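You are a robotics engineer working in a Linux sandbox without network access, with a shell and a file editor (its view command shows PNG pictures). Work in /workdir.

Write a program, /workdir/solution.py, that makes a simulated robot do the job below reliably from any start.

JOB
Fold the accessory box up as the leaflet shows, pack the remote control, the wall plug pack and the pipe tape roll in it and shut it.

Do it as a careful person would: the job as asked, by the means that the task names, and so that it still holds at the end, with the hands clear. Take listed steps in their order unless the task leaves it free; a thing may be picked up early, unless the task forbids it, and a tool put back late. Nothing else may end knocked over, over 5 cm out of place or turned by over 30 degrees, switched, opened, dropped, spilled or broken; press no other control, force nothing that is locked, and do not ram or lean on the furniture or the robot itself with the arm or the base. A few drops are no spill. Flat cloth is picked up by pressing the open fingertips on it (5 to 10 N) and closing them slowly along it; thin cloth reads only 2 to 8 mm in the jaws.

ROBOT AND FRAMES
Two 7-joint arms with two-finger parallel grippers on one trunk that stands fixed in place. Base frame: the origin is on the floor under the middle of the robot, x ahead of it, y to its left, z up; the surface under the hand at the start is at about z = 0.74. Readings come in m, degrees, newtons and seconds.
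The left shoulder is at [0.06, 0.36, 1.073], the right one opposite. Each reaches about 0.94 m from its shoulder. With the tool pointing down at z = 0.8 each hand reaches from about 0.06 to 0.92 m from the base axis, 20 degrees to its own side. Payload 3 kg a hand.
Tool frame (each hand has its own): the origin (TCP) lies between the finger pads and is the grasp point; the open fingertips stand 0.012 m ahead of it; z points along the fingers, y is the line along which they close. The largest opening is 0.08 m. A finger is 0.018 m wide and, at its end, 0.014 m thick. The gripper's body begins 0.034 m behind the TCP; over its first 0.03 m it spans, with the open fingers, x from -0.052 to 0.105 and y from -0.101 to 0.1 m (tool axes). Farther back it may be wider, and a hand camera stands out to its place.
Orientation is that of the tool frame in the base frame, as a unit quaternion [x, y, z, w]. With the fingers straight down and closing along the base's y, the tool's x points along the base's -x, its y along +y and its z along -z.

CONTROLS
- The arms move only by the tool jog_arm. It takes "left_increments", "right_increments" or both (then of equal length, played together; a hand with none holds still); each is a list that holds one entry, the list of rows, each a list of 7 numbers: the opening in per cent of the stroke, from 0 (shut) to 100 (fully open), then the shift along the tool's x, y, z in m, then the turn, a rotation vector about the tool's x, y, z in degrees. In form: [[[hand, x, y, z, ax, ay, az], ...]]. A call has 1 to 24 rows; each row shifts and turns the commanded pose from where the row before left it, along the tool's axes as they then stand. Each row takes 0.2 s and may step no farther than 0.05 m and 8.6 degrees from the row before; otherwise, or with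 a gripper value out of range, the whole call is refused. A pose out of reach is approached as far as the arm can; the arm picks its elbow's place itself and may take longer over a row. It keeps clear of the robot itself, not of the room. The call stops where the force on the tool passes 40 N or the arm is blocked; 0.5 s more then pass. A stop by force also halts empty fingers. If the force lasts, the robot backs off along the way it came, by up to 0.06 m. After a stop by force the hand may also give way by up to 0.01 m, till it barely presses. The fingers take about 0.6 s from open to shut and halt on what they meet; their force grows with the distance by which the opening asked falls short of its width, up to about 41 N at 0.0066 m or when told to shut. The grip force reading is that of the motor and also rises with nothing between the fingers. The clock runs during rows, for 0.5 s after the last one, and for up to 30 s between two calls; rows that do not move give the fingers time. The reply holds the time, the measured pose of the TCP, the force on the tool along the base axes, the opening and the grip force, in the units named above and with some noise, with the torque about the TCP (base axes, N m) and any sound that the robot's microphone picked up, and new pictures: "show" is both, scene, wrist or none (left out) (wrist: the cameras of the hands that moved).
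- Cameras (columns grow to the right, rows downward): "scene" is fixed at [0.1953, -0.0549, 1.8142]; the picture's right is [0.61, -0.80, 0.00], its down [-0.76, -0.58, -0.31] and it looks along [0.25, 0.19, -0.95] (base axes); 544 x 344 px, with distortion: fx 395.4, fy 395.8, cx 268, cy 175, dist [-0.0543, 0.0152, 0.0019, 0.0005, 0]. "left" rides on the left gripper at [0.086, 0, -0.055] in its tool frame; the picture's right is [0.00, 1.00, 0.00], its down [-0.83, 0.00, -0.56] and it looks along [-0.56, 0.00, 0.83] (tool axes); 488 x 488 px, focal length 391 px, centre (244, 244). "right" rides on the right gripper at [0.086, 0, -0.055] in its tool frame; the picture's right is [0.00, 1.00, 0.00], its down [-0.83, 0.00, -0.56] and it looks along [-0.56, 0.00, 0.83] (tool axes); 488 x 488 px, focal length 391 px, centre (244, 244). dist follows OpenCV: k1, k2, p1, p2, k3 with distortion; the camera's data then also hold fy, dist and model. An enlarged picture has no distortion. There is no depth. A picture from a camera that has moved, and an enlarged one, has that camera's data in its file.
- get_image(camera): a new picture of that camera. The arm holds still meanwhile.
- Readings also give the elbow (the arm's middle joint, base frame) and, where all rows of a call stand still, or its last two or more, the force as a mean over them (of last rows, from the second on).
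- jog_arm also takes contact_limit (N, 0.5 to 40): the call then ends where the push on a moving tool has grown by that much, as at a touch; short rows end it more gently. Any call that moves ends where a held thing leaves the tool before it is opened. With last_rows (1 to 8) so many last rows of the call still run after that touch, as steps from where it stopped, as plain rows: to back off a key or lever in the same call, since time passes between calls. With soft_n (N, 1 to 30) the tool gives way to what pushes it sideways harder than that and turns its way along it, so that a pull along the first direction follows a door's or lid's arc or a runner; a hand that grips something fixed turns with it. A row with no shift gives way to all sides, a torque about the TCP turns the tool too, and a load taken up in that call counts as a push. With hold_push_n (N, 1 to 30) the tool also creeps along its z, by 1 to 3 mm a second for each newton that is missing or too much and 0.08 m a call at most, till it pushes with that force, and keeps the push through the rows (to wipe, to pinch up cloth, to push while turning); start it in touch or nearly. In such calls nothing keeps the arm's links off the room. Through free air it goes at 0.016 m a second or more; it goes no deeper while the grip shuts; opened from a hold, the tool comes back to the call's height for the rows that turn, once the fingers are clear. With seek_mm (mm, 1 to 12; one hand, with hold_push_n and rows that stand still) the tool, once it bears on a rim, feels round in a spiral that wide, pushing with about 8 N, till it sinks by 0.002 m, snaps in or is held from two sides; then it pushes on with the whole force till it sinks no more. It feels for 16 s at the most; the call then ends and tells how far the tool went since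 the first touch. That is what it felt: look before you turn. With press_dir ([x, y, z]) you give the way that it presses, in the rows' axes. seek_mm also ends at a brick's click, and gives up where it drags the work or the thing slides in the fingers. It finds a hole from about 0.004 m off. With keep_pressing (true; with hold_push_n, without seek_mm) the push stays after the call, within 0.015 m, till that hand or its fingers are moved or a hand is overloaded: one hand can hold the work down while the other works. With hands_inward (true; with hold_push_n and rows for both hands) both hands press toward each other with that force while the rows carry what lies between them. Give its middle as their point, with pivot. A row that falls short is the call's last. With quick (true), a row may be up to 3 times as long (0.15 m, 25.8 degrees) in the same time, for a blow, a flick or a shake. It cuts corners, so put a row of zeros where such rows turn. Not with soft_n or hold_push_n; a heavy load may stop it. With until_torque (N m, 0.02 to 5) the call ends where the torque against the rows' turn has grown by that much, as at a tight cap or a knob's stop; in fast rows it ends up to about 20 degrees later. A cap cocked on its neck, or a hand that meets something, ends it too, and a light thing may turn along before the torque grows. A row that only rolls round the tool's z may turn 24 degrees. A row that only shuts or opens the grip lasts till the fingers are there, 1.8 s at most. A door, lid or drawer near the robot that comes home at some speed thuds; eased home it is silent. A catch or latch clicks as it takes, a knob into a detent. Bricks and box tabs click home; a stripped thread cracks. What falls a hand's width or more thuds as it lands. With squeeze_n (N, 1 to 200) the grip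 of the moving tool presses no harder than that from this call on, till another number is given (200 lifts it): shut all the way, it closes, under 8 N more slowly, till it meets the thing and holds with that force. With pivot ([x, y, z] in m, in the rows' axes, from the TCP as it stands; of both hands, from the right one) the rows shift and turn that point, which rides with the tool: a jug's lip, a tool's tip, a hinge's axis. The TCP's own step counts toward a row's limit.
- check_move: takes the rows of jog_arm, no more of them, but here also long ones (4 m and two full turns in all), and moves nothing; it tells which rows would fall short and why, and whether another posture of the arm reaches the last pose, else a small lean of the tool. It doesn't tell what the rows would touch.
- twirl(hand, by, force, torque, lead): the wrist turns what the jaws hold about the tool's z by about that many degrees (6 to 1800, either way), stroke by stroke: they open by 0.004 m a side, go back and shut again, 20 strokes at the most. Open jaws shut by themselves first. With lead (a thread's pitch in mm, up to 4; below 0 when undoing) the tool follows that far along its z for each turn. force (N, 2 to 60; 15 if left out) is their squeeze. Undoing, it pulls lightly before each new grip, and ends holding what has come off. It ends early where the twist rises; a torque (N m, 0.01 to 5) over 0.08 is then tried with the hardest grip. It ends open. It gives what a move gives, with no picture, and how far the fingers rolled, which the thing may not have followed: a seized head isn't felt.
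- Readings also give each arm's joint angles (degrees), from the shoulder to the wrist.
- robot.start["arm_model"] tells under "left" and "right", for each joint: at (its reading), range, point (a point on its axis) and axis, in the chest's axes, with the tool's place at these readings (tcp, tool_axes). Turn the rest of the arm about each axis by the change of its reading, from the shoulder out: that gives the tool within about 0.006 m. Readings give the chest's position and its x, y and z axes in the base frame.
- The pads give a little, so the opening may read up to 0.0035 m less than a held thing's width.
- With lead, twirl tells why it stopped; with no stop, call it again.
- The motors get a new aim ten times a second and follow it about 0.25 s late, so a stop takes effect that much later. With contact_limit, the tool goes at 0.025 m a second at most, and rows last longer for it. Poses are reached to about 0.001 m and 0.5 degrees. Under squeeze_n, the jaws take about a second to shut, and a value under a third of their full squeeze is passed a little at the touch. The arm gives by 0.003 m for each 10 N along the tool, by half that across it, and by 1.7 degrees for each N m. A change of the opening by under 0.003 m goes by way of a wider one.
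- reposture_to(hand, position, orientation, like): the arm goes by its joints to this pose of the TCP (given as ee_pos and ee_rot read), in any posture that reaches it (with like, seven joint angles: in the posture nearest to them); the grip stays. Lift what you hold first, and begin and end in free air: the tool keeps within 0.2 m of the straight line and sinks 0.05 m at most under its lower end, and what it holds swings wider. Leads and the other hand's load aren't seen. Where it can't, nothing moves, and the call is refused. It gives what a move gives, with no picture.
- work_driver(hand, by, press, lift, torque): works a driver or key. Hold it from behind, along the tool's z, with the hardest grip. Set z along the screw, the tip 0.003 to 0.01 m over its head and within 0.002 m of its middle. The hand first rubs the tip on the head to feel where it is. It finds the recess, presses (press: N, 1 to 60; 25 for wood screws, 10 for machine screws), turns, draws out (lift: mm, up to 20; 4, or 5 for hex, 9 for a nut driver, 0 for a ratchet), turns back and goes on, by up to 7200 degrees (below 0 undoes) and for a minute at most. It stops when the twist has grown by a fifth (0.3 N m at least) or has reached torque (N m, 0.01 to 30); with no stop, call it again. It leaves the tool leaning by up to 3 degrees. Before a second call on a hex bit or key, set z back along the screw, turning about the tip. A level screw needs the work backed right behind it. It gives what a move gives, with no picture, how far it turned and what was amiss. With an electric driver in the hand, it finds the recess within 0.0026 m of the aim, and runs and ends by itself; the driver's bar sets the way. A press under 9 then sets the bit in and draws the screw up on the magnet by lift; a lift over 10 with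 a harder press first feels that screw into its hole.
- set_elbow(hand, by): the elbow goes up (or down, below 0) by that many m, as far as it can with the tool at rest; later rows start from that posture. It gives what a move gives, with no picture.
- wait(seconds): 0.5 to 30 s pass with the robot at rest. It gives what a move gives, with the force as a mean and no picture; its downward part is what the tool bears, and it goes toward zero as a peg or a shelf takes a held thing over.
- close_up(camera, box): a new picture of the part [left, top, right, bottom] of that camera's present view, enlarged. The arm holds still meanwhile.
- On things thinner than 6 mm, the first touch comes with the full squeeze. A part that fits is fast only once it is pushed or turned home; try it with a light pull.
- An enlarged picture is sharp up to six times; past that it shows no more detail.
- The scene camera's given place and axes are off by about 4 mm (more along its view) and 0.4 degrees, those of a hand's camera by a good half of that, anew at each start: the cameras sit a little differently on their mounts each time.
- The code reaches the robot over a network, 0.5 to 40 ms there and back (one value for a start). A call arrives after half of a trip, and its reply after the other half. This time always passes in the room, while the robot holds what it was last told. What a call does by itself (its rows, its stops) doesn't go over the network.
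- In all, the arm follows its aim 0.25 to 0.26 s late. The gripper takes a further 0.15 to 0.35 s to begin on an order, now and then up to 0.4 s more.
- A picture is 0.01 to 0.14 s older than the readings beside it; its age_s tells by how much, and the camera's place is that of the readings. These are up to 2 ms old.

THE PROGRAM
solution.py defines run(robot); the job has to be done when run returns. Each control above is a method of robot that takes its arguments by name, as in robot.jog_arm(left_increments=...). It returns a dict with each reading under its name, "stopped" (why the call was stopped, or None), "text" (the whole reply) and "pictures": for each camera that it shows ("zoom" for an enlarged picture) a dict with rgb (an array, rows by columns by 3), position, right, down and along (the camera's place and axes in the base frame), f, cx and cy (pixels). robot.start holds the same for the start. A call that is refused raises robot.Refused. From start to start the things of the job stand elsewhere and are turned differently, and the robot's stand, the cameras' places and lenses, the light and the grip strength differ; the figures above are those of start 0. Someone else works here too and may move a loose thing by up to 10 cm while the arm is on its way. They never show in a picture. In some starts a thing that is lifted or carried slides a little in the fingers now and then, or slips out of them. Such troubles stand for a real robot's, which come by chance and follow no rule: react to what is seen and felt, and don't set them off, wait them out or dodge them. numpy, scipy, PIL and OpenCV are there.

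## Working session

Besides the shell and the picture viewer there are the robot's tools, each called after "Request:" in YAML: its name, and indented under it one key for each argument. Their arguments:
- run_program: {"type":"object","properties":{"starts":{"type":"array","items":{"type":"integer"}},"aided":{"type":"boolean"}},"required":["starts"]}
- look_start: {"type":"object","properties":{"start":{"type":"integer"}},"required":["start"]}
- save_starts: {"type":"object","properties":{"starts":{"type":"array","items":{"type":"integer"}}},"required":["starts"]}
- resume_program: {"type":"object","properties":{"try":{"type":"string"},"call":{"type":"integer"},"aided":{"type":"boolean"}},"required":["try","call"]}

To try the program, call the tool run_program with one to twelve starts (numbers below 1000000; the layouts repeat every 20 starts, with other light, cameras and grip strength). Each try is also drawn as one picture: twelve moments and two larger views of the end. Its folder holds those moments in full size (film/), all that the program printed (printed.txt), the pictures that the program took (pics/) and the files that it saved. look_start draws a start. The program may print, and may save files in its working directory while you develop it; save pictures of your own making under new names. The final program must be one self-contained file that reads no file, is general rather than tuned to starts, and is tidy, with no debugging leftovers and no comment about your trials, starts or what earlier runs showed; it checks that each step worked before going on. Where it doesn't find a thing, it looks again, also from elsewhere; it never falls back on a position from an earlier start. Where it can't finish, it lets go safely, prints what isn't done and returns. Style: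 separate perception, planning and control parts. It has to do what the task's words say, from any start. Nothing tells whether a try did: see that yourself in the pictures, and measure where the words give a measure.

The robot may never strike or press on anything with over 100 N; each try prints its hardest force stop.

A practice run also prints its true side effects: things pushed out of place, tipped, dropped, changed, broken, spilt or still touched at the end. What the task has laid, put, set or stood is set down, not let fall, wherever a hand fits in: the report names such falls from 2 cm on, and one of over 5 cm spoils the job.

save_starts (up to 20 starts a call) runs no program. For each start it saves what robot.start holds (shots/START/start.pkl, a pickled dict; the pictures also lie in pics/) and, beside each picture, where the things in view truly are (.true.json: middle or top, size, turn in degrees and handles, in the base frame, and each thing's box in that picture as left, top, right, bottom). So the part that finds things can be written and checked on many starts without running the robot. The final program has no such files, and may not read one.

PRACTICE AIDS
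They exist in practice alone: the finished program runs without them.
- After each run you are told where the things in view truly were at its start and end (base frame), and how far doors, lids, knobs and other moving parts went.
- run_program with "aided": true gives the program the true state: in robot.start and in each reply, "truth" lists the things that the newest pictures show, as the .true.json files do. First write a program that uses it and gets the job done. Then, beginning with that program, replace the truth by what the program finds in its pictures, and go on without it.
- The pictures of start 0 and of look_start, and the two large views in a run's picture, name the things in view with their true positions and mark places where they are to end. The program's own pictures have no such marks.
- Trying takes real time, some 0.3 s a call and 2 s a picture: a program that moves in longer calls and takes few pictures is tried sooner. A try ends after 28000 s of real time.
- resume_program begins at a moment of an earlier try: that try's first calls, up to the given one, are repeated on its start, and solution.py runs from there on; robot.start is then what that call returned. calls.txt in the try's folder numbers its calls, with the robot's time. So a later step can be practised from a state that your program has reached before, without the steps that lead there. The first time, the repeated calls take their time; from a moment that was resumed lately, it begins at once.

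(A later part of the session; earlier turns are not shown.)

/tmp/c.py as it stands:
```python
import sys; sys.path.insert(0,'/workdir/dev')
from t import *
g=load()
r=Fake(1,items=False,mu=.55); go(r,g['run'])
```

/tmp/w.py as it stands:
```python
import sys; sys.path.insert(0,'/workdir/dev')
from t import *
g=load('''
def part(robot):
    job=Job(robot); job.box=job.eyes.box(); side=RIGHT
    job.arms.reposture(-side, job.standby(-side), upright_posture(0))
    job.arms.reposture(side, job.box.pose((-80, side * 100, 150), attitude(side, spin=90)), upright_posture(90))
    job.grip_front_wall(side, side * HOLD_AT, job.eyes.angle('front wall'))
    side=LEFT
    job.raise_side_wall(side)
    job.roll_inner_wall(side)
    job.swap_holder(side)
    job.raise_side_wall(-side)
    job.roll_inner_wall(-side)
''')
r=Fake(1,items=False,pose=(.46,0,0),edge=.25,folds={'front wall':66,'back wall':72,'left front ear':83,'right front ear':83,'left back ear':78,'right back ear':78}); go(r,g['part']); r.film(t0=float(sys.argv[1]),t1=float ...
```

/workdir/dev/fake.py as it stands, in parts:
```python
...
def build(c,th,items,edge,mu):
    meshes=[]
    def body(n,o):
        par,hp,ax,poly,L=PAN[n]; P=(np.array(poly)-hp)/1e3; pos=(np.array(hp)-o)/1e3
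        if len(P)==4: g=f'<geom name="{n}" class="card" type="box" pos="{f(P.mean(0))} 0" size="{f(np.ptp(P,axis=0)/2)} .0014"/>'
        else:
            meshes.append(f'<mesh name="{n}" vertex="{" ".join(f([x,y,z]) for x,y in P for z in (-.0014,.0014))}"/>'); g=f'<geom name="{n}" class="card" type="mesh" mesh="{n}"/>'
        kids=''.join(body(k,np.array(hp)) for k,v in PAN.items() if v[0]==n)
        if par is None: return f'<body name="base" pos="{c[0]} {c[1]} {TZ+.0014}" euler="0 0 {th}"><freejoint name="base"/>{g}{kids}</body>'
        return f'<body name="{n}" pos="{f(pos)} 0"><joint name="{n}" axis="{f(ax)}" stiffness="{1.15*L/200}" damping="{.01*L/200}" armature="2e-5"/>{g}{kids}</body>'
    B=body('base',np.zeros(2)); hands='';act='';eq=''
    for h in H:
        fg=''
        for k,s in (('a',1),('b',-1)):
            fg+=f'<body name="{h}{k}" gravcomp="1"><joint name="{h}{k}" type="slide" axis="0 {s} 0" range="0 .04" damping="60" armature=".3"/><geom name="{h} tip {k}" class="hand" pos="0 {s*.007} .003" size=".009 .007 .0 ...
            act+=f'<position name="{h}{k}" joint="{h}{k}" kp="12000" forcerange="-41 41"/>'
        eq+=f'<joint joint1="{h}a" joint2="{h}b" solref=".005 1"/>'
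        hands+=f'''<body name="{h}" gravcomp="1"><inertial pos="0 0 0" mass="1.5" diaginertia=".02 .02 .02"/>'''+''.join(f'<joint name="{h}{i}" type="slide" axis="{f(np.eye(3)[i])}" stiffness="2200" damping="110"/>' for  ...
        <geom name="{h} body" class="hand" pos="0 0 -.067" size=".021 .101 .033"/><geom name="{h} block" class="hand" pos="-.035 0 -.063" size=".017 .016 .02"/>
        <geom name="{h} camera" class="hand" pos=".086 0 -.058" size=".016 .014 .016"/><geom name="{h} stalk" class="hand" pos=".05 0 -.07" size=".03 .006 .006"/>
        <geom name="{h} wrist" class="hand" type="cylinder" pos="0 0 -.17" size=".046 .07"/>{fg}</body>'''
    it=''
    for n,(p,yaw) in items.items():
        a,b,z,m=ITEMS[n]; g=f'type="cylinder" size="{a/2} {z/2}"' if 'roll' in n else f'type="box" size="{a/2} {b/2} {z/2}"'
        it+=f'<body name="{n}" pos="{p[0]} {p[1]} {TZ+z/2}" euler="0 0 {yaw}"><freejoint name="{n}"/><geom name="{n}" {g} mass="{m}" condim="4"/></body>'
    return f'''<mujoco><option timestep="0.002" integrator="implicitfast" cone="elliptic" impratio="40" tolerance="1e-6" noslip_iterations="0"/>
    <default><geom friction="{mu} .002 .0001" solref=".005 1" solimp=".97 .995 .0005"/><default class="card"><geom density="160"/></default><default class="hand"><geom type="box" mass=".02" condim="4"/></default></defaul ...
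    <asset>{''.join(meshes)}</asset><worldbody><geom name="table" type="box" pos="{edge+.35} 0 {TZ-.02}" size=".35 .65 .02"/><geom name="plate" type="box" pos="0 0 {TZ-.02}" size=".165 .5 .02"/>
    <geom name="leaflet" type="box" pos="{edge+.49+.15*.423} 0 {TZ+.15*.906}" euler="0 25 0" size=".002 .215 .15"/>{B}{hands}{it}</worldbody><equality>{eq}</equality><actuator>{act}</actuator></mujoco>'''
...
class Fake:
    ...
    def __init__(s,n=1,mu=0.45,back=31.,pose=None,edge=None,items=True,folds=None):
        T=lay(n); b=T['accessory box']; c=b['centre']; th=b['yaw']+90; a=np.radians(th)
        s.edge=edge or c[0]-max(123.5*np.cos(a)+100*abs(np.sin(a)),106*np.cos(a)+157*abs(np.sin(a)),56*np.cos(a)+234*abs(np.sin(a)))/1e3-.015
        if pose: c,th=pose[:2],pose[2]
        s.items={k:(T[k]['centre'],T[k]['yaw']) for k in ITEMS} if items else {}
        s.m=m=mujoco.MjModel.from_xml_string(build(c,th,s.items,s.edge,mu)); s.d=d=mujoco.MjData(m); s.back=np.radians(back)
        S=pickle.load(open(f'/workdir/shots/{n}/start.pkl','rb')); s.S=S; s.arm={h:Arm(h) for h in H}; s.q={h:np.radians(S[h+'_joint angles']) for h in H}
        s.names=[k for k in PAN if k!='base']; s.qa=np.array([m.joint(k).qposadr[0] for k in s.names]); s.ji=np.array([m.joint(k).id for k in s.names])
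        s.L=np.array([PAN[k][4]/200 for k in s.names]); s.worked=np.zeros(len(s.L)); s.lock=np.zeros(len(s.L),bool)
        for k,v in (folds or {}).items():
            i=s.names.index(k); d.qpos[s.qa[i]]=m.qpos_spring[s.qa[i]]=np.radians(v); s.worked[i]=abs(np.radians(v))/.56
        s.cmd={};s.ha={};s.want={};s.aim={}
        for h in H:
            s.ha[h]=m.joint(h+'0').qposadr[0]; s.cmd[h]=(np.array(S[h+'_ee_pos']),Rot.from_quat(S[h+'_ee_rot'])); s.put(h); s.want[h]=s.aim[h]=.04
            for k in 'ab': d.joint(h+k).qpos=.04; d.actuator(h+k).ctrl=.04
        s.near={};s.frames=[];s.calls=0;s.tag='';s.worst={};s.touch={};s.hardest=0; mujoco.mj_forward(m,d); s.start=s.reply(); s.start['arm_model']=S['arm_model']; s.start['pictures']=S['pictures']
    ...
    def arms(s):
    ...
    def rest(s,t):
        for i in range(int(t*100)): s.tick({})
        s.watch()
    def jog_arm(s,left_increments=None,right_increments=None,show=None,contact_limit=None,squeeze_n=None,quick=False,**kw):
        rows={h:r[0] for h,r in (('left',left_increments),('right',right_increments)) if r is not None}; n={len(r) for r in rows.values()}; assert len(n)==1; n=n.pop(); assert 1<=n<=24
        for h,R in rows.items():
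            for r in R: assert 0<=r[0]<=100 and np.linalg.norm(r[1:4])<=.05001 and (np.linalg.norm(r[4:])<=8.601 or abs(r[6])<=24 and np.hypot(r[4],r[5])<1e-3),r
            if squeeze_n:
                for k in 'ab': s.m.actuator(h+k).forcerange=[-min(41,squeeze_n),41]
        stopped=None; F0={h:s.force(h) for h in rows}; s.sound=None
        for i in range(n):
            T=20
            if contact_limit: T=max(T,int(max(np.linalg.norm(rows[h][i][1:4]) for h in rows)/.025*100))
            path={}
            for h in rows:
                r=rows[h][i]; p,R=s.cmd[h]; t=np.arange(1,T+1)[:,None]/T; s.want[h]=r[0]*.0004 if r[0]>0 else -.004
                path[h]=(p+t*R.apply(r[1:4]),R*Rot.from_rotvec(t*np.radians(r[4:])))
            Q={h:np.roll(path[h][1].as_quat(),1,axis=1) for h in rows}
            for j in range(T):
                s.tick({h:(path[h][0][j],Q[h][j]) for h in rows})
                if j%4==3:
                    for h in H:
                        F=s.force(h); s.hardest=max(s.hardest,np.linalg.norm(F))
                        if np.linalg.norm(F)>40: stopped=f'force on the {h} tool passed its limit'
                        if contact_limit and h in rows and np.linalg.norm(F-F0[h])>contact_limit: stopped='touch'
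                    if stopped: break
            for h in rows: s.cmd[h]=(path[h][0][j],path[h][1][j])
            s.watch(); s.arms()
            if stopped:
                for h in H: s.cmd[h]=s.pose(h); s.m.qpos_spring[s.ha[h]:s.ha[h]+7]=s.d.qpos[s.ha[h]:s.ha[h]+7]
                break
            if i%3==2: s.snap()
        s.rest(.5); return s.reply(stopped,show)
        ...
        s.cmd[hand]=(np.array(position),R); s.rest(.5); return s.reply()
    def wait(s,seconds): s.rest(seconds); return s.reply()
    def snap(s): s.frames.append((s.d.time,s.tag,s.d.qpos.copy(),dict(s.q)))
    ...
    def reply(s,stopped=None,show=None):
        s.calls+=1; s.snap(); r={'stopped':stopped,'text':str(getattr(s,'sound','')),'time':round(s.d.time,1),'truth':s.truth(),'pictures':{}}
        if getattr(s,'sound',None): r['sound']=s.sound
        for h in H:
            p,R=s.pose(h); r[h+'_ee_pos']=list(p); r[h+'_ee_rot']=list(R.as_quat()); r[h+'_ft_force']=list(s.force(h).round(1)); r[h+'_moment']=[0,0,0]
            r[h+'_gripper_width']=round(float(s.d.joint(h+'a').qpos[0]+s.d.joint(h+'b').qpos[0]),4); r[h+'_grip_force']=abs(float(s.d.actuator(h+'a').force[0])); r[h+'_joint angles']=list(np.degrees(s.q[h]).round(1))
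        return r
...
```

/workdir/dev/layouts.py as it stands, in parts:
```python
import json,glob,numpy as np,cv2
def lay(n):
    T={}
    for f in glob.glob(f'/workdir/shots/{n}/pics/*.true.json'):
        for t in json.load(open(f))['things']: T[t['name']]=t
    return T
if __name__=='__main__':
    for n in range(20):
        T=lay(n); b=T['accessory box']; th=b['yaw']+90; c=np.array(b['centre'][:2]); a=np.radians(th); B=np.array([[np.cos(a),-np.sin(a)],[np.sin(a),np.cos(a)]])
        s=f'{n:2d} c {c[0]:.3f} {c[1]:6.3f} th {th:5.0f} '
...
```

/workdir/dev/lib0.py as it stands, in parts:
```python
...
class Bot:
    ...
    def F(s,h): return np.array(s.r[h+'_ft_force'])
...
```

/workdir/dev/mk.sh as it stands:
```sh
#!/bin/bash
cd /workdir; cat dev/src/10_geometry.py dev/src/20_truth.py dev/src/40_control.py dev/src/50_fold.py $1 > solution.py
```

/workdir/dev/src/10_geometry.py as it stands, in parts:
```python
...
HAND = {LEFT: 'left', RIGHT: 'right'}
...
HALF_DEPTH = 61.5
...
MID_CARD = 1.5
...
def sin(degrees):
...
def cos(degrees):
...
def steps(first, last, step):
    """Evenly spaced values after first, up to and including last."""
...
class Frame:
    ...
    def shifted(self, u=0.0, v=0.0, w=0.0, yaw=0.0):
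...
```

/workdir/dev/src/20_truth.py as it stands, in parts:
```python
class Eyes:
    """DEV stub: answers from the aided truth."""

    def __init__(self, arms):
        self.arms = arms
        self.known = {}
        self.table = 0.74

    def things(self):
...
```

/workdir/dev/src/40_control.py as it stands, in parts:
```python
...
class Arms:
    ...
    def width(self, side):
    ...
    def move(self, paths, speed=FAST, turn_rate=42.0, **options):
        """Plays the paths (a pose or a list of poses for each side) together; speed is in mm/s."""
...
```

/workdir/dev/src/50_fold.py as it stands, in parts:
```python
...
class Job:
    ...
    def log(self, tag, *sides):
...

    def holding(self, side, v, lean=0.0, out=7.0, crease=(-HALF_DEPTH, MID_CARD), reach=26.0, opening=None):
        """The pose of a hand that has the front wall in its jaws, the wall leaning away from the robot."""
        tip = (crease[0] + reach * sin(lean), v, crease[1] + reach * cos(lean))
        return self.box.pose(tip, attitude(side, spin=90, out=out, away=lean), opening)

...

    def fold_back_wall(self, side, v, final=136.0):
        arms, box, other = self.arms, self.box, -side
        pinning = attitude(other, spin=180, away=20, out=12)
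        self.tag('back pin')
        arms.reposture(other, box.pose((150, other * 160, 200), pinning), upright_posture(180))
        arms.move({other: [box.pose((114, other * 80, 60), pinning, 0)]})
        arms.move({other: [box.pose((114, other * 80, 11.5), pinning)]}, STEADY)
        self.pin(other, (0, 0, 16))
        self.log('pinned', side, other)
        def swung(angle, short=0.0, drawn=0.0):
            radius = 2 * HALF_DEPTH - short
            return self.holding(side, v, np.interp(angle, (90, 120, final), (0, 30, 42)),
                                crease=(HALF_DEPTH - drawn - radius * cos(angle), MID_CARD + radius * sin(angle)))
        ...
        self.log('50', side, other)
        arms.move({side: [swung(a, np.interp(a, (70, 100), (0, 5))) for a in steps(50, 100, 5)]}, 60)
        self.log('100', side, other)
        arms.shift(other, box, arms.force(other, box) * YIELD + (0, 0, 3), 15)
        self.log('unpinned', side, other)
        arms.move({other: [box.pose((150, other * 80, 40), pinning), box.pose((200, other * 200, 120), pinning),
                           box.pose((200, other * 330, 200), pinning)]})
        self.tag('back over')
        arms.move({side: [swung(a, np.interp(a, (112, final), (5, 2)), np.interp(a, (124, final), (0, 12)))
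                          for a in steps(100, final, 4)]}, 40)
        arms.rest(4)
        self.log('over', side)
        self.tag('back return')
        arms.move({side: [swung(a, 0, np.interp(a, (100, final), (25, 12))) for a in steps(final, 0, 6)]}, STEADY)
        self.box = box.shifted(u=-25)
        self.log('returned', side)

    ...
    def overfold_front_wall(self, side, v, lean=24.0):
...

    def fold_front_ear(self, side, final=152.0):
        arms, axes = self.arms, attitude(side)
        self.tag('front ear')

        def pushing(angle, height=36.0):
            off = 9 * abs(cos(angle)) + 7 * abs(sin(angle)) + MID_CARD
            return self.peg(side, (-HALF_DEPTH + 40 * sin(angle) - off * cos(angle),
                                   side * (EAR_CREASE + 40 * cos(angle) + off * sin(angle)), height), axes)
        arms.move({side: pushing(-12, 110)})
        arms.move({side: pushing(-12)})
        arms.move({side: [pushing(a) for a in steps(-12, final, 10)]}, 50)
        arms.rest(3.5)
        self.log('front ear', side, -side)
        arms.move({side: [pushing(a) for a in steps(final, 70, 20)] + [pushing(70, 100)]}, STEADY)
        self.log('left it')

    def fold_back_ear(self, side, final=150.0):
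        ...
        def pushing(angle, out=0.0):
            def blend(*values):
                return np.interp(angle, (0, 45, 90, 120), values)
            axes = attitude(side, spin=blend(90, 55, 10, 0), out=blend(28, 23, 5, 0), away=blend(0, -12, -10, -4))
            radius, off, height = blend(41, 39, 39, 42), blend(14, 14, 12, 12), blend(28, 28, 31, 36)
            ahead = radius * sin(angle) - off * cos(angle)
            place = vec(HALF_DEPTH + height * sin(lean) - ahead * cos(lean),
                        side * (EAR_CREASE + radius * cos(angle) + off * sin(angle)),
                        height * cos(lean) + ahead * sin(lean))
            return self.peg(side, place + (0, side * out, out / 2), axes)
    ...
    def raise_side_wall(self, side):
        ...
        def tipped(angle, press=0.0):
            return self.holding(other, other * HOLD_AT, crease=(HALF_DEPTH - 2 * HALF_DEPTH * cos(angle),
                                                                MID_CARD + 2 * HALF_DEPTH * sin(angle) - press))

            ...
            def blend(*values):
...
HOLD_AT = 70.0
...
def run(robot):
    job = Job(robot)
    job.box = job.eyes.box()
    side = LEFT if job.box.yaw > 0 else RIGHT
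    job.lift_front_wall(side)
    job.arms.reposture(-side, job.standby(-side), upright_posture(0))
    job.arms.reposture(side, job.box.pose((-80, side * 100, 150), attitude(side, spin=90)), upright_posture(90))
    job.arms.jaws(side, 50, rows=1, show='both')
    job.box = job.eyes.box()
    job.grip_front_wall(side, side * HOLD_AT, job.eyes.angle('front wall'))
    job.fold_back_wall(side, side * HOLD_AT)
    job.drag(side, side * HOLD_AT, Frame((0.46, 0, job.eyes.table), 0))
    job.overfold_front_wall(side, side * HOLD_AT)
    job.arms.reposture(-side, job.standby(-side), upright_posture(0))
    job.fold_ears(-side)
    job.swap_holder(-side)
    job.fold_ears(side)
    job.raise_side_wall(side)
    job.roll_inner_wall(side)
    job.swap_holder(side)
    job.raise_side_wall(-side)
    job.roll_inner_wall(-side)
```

View /workdir/pics/m.png

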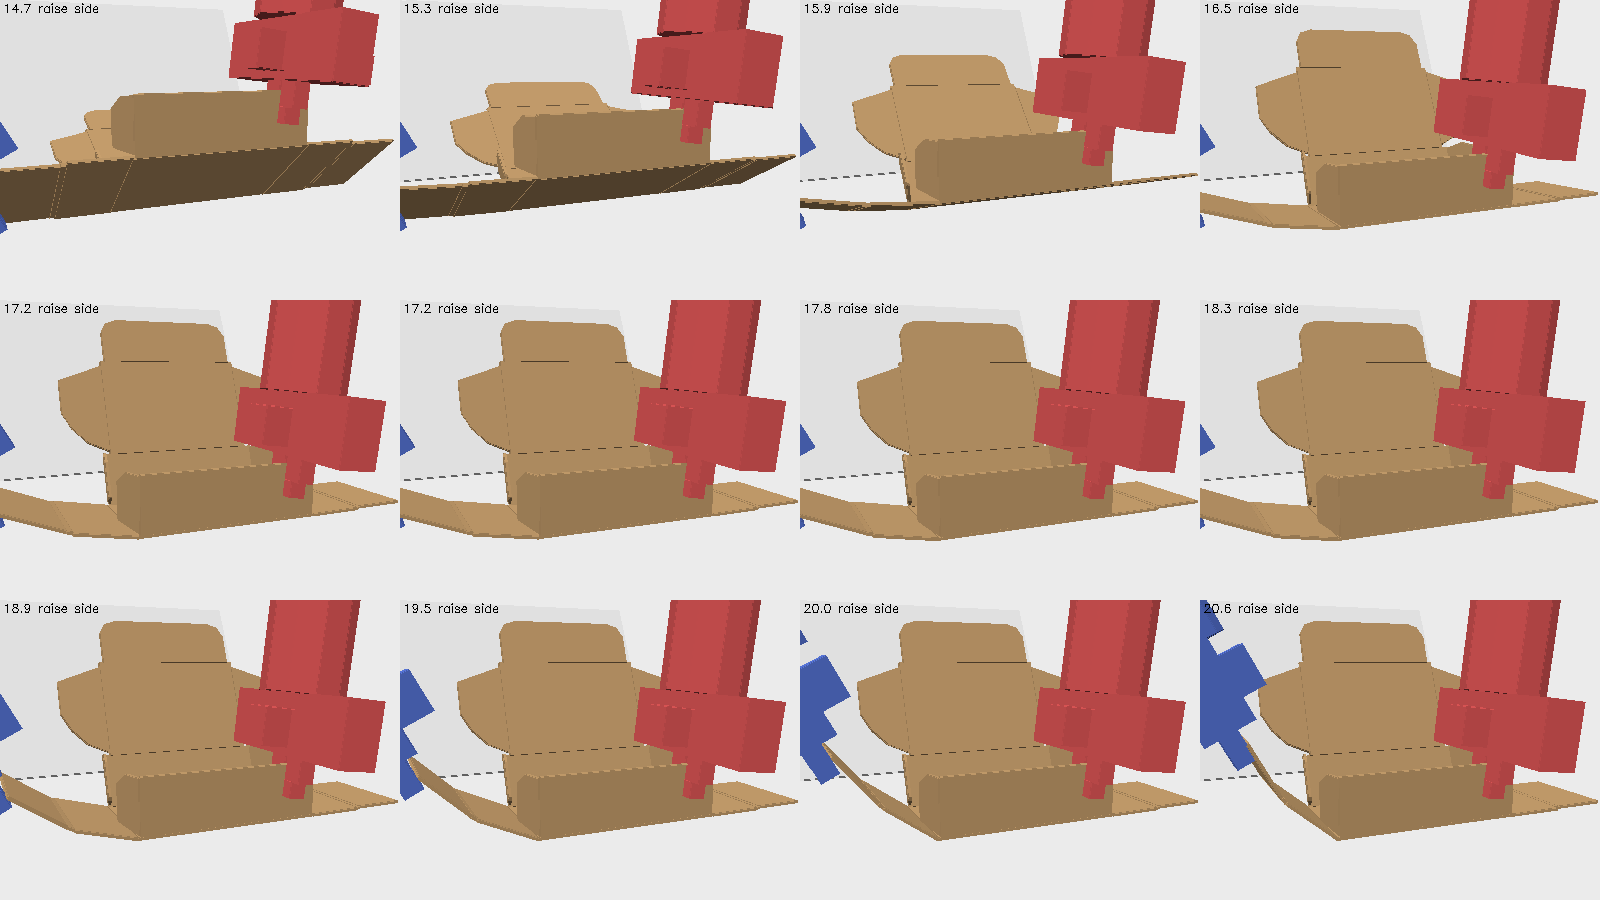

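```bash
cd /workdir/dev; python3 - <<'E'
s=open('fake.py').read()
s=s.replace("""            if stopped:
                for h in H: s.cmd""","""            if stopped:
                if stopped!='touch': s.contacts()
                for h in H: s.cmd""")
s=s.replace("    def wait(s","""    def contacts(s,least=3):
        out={}
        for i in range(s.d.ncon):
            c=s.d.contact[i]; F=np.zeros(6); mujoco.mj_contactForce(s.m,s.d,i,F)
            if F[0]>least/3: k=(s.m.geom(c.geom1).name,s.m.geom(c.geom2).name); out[k]=out.get(k,0)+F[0]
        print('CONTACTS',{k:round(v) for k,v in out.items() if v>least},{k:round(np.degrees(s.d.qpos[a])) for k,a in zip(s.names,s.qa) if abs(s.d.qpos[a])>.05})
    def wait(s""")
open('fake.py','w').write(s)
E
python3 /tmp/w.py 14 21 | grep CONT
```

```text
CONTACTS {('table', 'base'): 44, ('table', 'right outer wall'): 5, ('front wall', 'right tip a'): 41, ('front wall', 'right tip b'): 42, ('left inner wall', 'left tip a'): 11, ('left inner wall', 'left finger a'): 22, ('left inner wall', 'left tip b'): 36, ('left inner wall', 'left finger b'): 48, ('left tip a', 'left tip b'): 40} {'front wall': 90, 'back wall': 69, 'left front ear': 87, 'left back ear': 78, 'left outer wall': 43, 'left wall top': 9, 'left inner wall': 8, 'right front ear': 83, 'right back ear': 78}
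```

```bash
cd /workdir/dev; sed -i 's/pos="0 {s\*.007} .003" size=".009 .007 .009"/pos="0 {s*.007} -.011" size=".009 .007 .023"/; s/size=".009 .0125 .014"/size=".0082 .0125 .014"/' fake.py; python3 /tmp/w.py 21 37 | cut -c1-220
```

```text
   8.3 gripped box [0, 0, 1] y0.0 bw=69 fw=90 lbe=78 lfe=83 rbe=78 rfe=83 | r [-61.6, -70.0, 27.7] F[0, 0, 0] o2.3
  14.7 under box [15, 0, 41] y-0.0 t39 bw=64 fw=51 lbe=78 lfe=83 rbe=78 rfe=83 | l [-47.0, 231.5, 27.7] F[0, 0, 0] o-0.0 | r [-32.7, -70.0, 106.3] F[0, 0, 0] o2.3
  18.3 down box [1, -1, 1] y-0.4 bw=69 fw=90 lbe=78 lfe=83 liw=6 low=11 lwt=6 rbe=78 rfe=83 | l [-47.1, 231.9, 27.3] F[0, 1, -1] o-0.0 | r [-61.3, -70.4, 27.5] F[0, -1, 11] o2.3
  21.5 58 box [1, -1, 1] y-0.4 bw=69 fw=90 lbe=78 lfe=88 liw=4 low=52 lwt=5 rbe=78 rfe=83 | l [-30.2, 170.1, 82.7] F[0, 1, 0] o-0.0 | r [-61.2, -70.4, 27.3] F[0, -1, 10] o2.3
  25.6 raised box [1, -1, 1] y-0.4 bw=68 fw=90 lbe=85 lfe=89 liw=5 low=79 lwt=6 rbe=78 rfe=83 | l [-0.2, 137.7, 102.9] F[0, 1, 0] o-0.0 | r [-61.2, -70.3, 27.0] F[0, -1, 10] o2.3
  29.0 over box [1, -1, 1] y-0.4 bw=69 fw=90 lbe=98 lfe=90 liw=12 low=90 lwt=54 rbe=78 rfe=83 | l [-0.0, 96.1, 76.8] F[0, 2, 2] o55.9 | r [-61.2, -70.4, 26.8] F[1, -1, 9] o2.3
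  30.5 level box [1, -1, 1] y-0.4 bw=69 fw=90 lbe=95 lfe=90 liw=66 low=90 lwt=40 rbe=78 rfe=83 | l [-0.0, 83.3, 50.9] F[0, 1, 5] o56.1 | r [-61.2, -70.4, 26.7] F[0, -1, 9] o2.3
  32.4 down box [1, -1, 1] y-0.3 bw=69 fw=90 lbe=89 lfe=90 liw=114 low=89 lwt=34 rbe=78 rfe=83 | l [-0.0, 89.3, 30.2] F[0, -5, 7] o31.4 | r [-61.2, -70.2, 26.6] F[0, 0, 9] o2.3
  34.1 nearly box [1, 0, 1] y-0.3 bw=69 fw=90 lbe=91 lfe=90 liw=130 low=90 lwt=41 rbe=78 rfe=83 | l [-0.1, 97.4, 27.7] F[0, -4, 4] o13.2 | r [-61.2, -70.1, 26.5] F[1, 0, 9] o2.3
  35.4 squeezed box [1, 0, 1] y-0.2 bw=64 fw=90 lbe=132 lfe=90 liw=90 low=90 lwt=90 rbe=78 rfe=83 | l [-0.3, 100.3, 27.4] F[-1, 0, 3] o8.2 | r [-61.1, -70.0, 26.4] F[1, 0, 9] o2.3
click True
  36.5 opened box [1, 0, 1] y-0.2 bw=62 fw=90 lbe=132 lfe=90 liw=90 low=90 lwt=90 rbe=78 rfe=83 | l [-0.0, 100.3, 26.0] F[0, 0, 0] o24.0 | r [-61.1, -70.0, 26.4] F[1, 0, 8] o2.3
  38.8 rolled box [0, 0, 2] y-0.1 t1 bw=61 fw=89 lbe=131 lfe=90 liw=90 low=90 lwt=90 rbe=78 rfe=83 | r [-61.3, -70.1, 27.7] F[0, 0, 0] o2.3
  44.5 both box [0, 0, 2] y0.0 t1 bw=60 fw=89 lbe=130 lfe=90 liw=90 low=90 lwt=90 rbe=78 rfe=83 | l [-61.4, 70.0, 27.5] F[0, 0, 0] o2.3 | r [-61.4, -70.0, 27.7] F[0, 0, 0] o2.3
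  47.1 swapped box [0, 0, 2] y0.0 t1 bw=60 fw=89 lbe=130 lfe=90 liw=90 low=90 lwt=90 rbe=78 rfe=83 | l [-61.4, 70.0, 27.7] F[0, 0, 0] o2.3
  51.6 under box [28, 0, 74] y0.0 t7 bw=59 fw=83 lbe=129 lfe=90 liw=90 low=90 lwt=90 rbe=78 rfe=83 | r [-47.0, -231.5, 27.7] F[0, 0, 0] o-0.0 | l [-32.7, 70.0, 106.3] F[0, 0, -1] o2.3
  55.2 down box [1, 0, 1] y0.3 bw=59 fw=90 lbe=130 lfe=90 liw=90 low=90 lwt=90 rbe=78 rfe=83 riw=6 row=11 rwt=6 | r [-47.1, -231.9, 27.3] F[0, -1, -1] o-0.0 | l [-61.4, 70.3, 25.9] F[0, 1, 8] o2.3
  58.5 58 box [1, 1, 1] y0.4 bw=59 fw=90 lbe=130 lfe=90 liw=90 low=90 lwt=90 rbe=78 rfe=88 riw=4 row=53 rwt=5 | r [-30.2, -170.1, 82.7] F[0, -1, 0] o-0.0 | l [-61.3, 70.3, 25.8] F[0, 1, 7] o2.3
  62.6 raised box [1, 1, 1] y0.4 bw=59 fw=90 lbe=130 lfe=90 liw=90 low=90 lwt=90 rbe=84 rfe=89 riw=5 row=79 rwt=6 | r [-0.2, -137.7, 102.9] F[0, -1, 0] o-0.0 | l [-61.3, 70.3, 25.6] F[0, 1, 7] o2.3
  66.0 over box [1, 1, 1] y0.4 bw=59 fw=90 lbe=130 lfe=90 liw=90 low=90 lwt=90 rbe=99 rfe=90 riw=12 row=90 rwt=54 | r [-0.0, -96.2, 76.9] F[0, -3, 2] o55.8 | l [-61.3, 70.4, 25.4] F[0, 1, 6] o2.3
  67.5 level box [1, 1, 1] y0.4 bw=60 fw=90 lbe=130 lfe=90 liw=90 low=90 lwt=90 rbe=97 rfe=90 riw=68 row=90 rwt=32 | r [-0.0, -84.6, 55.7] F[0, -4, 15] o56.0 | l [-61.3, 70.5, 25.3] F[0, 1, 6] o2.3
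  69.4 down box [1, 0, 1] y0.2 bw=62 fw=90 lbe=132 lfe=90 liw=90 low=90 lwt=90 rbe=89 rfe=90 riw=117 row=89 rwt=30 | r [-0.0, -89.6, 30.4] F[0, 4, 8] o31.6 | l [-61.2, 69.9, 25.3] F[1, 0, 6] o2.3
  71.1 nearly box [1, 0, 1] y0.1 bw=63 fw=90 lbe=132 lfe=90 liw=90 low=90 lwt=90 rbe=90 rfe=90 riw=131 row=90 rwt=39 | r [-0.2, -98.2, 26.7] F[0, 1, 4] o13.7 | l [-61.2, 69.7, 25.2] F[0, -1, 6] o2.3
  72.4 squeezed box [0, 1, 1] y0.2 bw=63 fw=90 lbe=132 lfe=90 liw=90 low=90 lwt=90 rbe=90 rfe=89 riw=90 row=88 rwt=92 | r [-0.0, -101.2, 26.3] F[-2, 5, -1] o8.2 | l [-61.4, 70.9, 25.2] F[1, -2, 6] o2.3
click True
  73.5 opened box [0, 1, 1] y0.2 bw=63 fw=90 lbe=132 lfe=90 liw=90 low=90 lwt=90 rbe=90 rfe=89 riw=85 row=88 rwt=92 | r [-0.0, -100.3, 26.0] F[0, 0, 0] o24.0 | l [-61.4, 70.7, 25.1] F[0, 2, 6] o2.3
  75.7 rolled box [0, 0, 3] y0.0 bw=63 fw=90 lbe=132 lfe=90 liw=90 low=90 lwt=90 rbe=90 rfe=89 riw=84 row=88 rwt=92 | l [-61.5, 70.0, 27.2] F[0, 0, -1] o2.3
               gap 0.27 bulge l7 lim 20 r4 low 0.236 rl7 side 0.48  
grip           gap 0.275 bulge l7 lim 20 r4 low 0.113 rl7 side 0.48  right body/right front ear 7@6; right body/front wall 7@7
raise side     gap 0.064 bulge bulge lim 14 l4 low 0.098 ll7 side 0.48  left body/left wall top 3@47; right body/right inner wall 3@52; left body/left inner wall 4@14; left body/front wall 5@60
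roll           gap -0.027 bulge bulge lim 24 l4 low 0.107 ll7 side 0.48  left body/left wall top 2@74; right body/right wall top 3@70; right body/right inner wall 3@71; left body/left inner wall 4@33
swap           gap -0.01 bulge bulge lim 14 r4 low 0.112 ll7 side 0.48  left body/left wall top 3@43; left body/left inner wall 5@43; right body/front wall 6@39; left body/front wall 6@43
calls 44 time 76 hardest 19
real 23
```

View /workdir/pics/m.png

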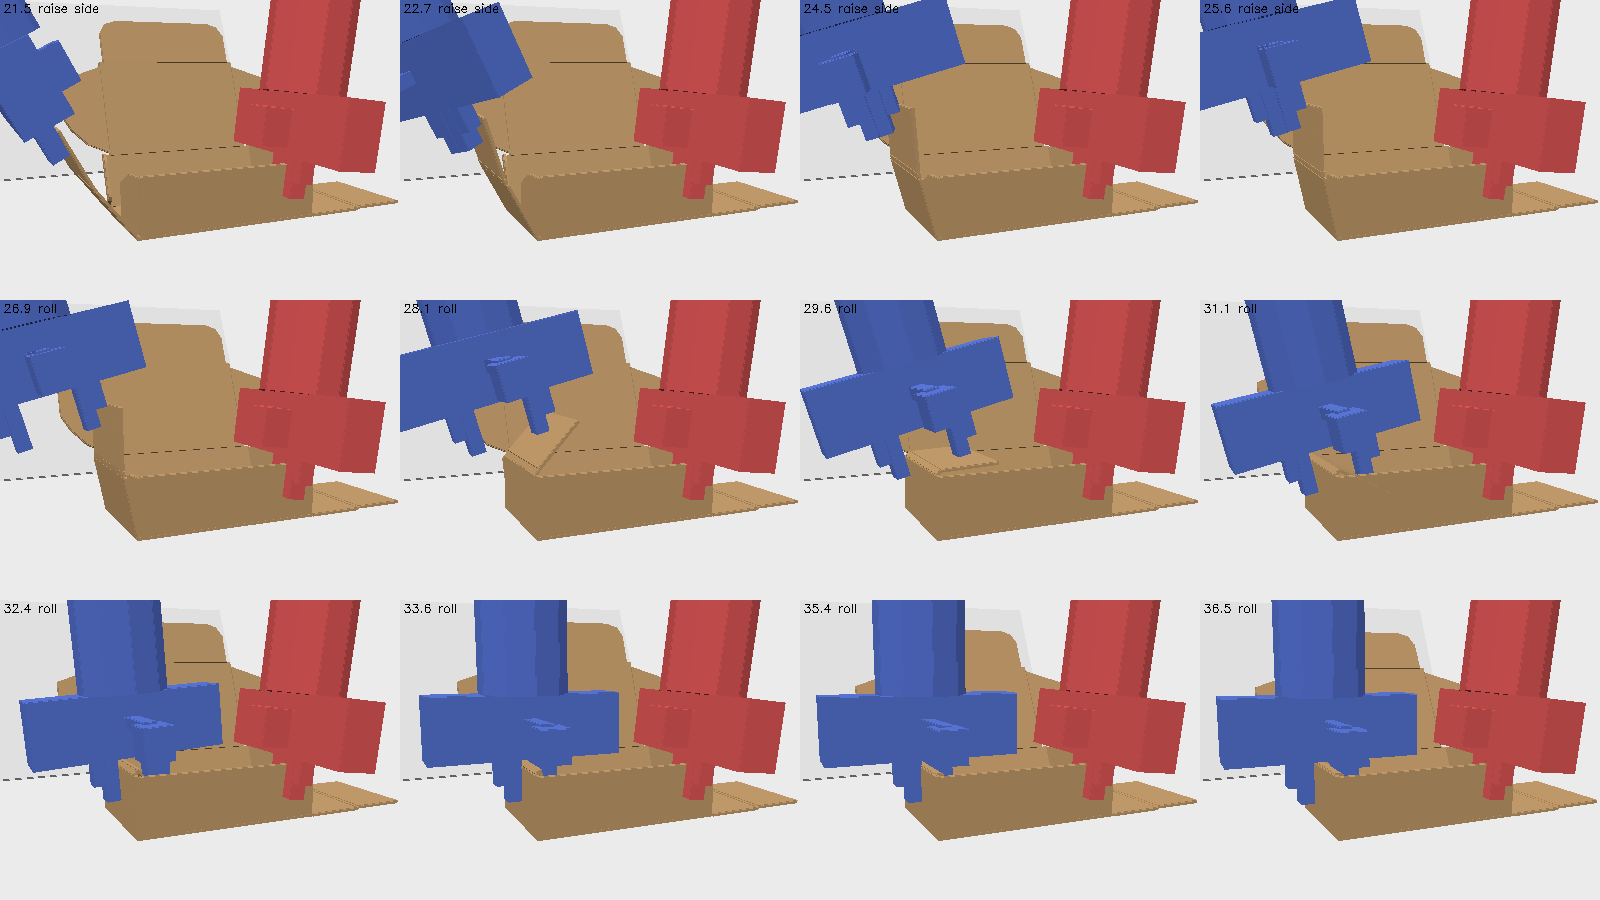

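```bash
cd /workdir/dev
python3 - <<'E'
s=open('src/50_fold.py').read()
s=s.replace("final=136.0","final=152.0").replace("np.interp(angle, (90, 120, final), (0, 30, 42))","np.interp(angle, (90, 120, final), (0, 30, 58))")
s=s.replace("""        arms.move({side: [swung(a, np.interp(a, (112, final), (5, 2)), np.interp(a, (124, final), (0, 12)))
                          for a in steps(100, final, 4)]}, 40)
        arms.rest(4)""","""        arms.move({side: [swung(a, np.interp(a, (112, 128), (5, 1))) for a in steps(100, 128, 4)]}, 50)
        self.log('128', side)
        arms.move({side: swung(136, 0, 100)}, 50)
        self.log('slid', side)
        arms.move({side: [swung(a, 0, 100) for a in steps(136, final, 4)]}, 40)
        self.log('over', side)
        arms.rest(6)""")
s=s.replace("swung(a, 0, np.interp(a, (100, final), (25, 12)))","swung(a, 0, np.interp(a, (110, 140), (40, 100)))").replace("box.shifted(u=-25)","box.shifted(u=-40)")
s=s.replace("out=blend(28, 23, 5, 0), away=blend(0, -12, -10, -4)","out=blend(35, 28, 5, 0), away=blend(0, -14, -16, -12)").replace("blend(41, 39, 39, 42), blend(14, 14, 12, 12), blend(28, 28, 31, 36)","blend(38, 37, 39, 42), blend(14, 14, 12, 12), blend(26, 26, 32, 38)")
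s=s.replace("return self.holding(other, other * HOLD_AT, crease=(HALF_DEPTH - 2 * HALF_DEPTH * cos(angle),\n                                                                MID_CARD + 2 * HALF_DEPTH * sin(angle) - press))","return self.holding(other, other * HOLD_AT, angle, crease=(HALF_DEPTH - 2 * HALF_DEPTH * cos(angle),\n                                                                       MID_CARD + 2 * HALF_DEPTH * sin(angle) - press))")
s=s.replace("    job.overfold_front_wall(side, side * HOLD_AT)\n","")
s=s.replace("def holding(self, side, v, lean=0.0, out=7.0, crease=(-HALF_DEPTH, MID_CARD), reach=26.0","def holding(self, side, v, lean=0.0, out=7.0, crease=(-HALF_DEPTH, MID_CARD), reach=28.0").replace("27.5","29.5")
open('src/50_fold.py','w').write(s)
s=open('src/20_truth.py').read()
s=s.replace("""o{self.arms.width(s):.1f}\"""","""o{self.arms.width(s):.1f}\"
            if JOINTS: text += ' q' + ','.join(f'{x:.0f}' for x in self.arms.reply[HAND[s] + '_joint angles'])""")
s=s.replace("class Eyes:","JOINTS = True\n\n\nclass Eyes:")
open('src/20_truth.py','w').write(s)
E
sed -i 's/^g=load()/g=load("JOINTS=False")/' /tmp/c.py; python3 /tmp/c.py | cut -c1-200 | tail -n +15
```

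```text
  60.9 pinned box [0, 0, 1] y-0.0 fw=90 | l [-61.6, 70.0, 29.8] F[0, 0, 0] o2.3 | r [114.0, -80.0, 8.2] F[1, 0, 17] o-0.0
  63.4 50 box [21, 1, 52] y-0.7 t46 bw=41 fw=45 l=5 | l [-20.1, 71.6, 124.5] F[-5, 3, 2] o2.4 | r [114.6, -80.2, 8.4] F[3, 0, 17] o-0.0
  66.3 100 box [72, 1, 62] y178.7 t97 bw=97 fw=3 | l [86.0, 70.2, 151.2] F[-1, 0, 13] o2.4 | r [114.3, -80.2, 8.2] F[2, -1, 17] o-0.0
  67.6 unpinned box [72, 1, 62] y179.1 t97 bw=97 fw=3 | l [86.1, 70.3, 151.0] F[-1, 1, 12] o2.4 | r [114.3, -80.2, 11.2] F[0, 0, 0] o-0.0
  73.4 128 box [101, 0, 52] y179.4 t126 bw=126 fw=2 | l [154.2, 69.5, 123.5] F[2, -1, 8] o2.4
CONTACTS {('table', 'back wall'): 8, ('table', 'left back ear'): 3, ('table', 'left outer wall'): 18, ('table', 'right outer wall'): 7, ('front wall', 'left tip a'): 35, ('front wall', 'left tip b'): 
EXC Stopped('force on the left tool passed its limit') ['run', 'fold_back_wall', 'move', '_check'] 229
lift           gap 0.058 l7 l5b lim 22 l4 low 0.053 rl7 side 0.48  left body/right camera 10@2; left block/right camera 11@32
grip           gap 0.257 l7 bulge lim 22 l4 low 0.114 ll7 side 0.48  left body/front wall 10@50
back pin       gap 0.104 hand hand lim 27 l4 low 0.076 rl7 side 0.48  left body/front wall 9@51
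back swing     gap 0.054 l7 bulge lim 25 r7 low 0.076 rl7 side 0.5  left body/front wall 9@61; right block/base 10@66; right block/right outer wall 10@66; left body/left front ear 11@67
back over      gap 0.251 bulge bulge lim 25 r7 low 0.172 ll7 side 0.5  left body/front wall 9@70; left body/left front ear 11@70
calls 44 time 74 hardest 41
real 51
```

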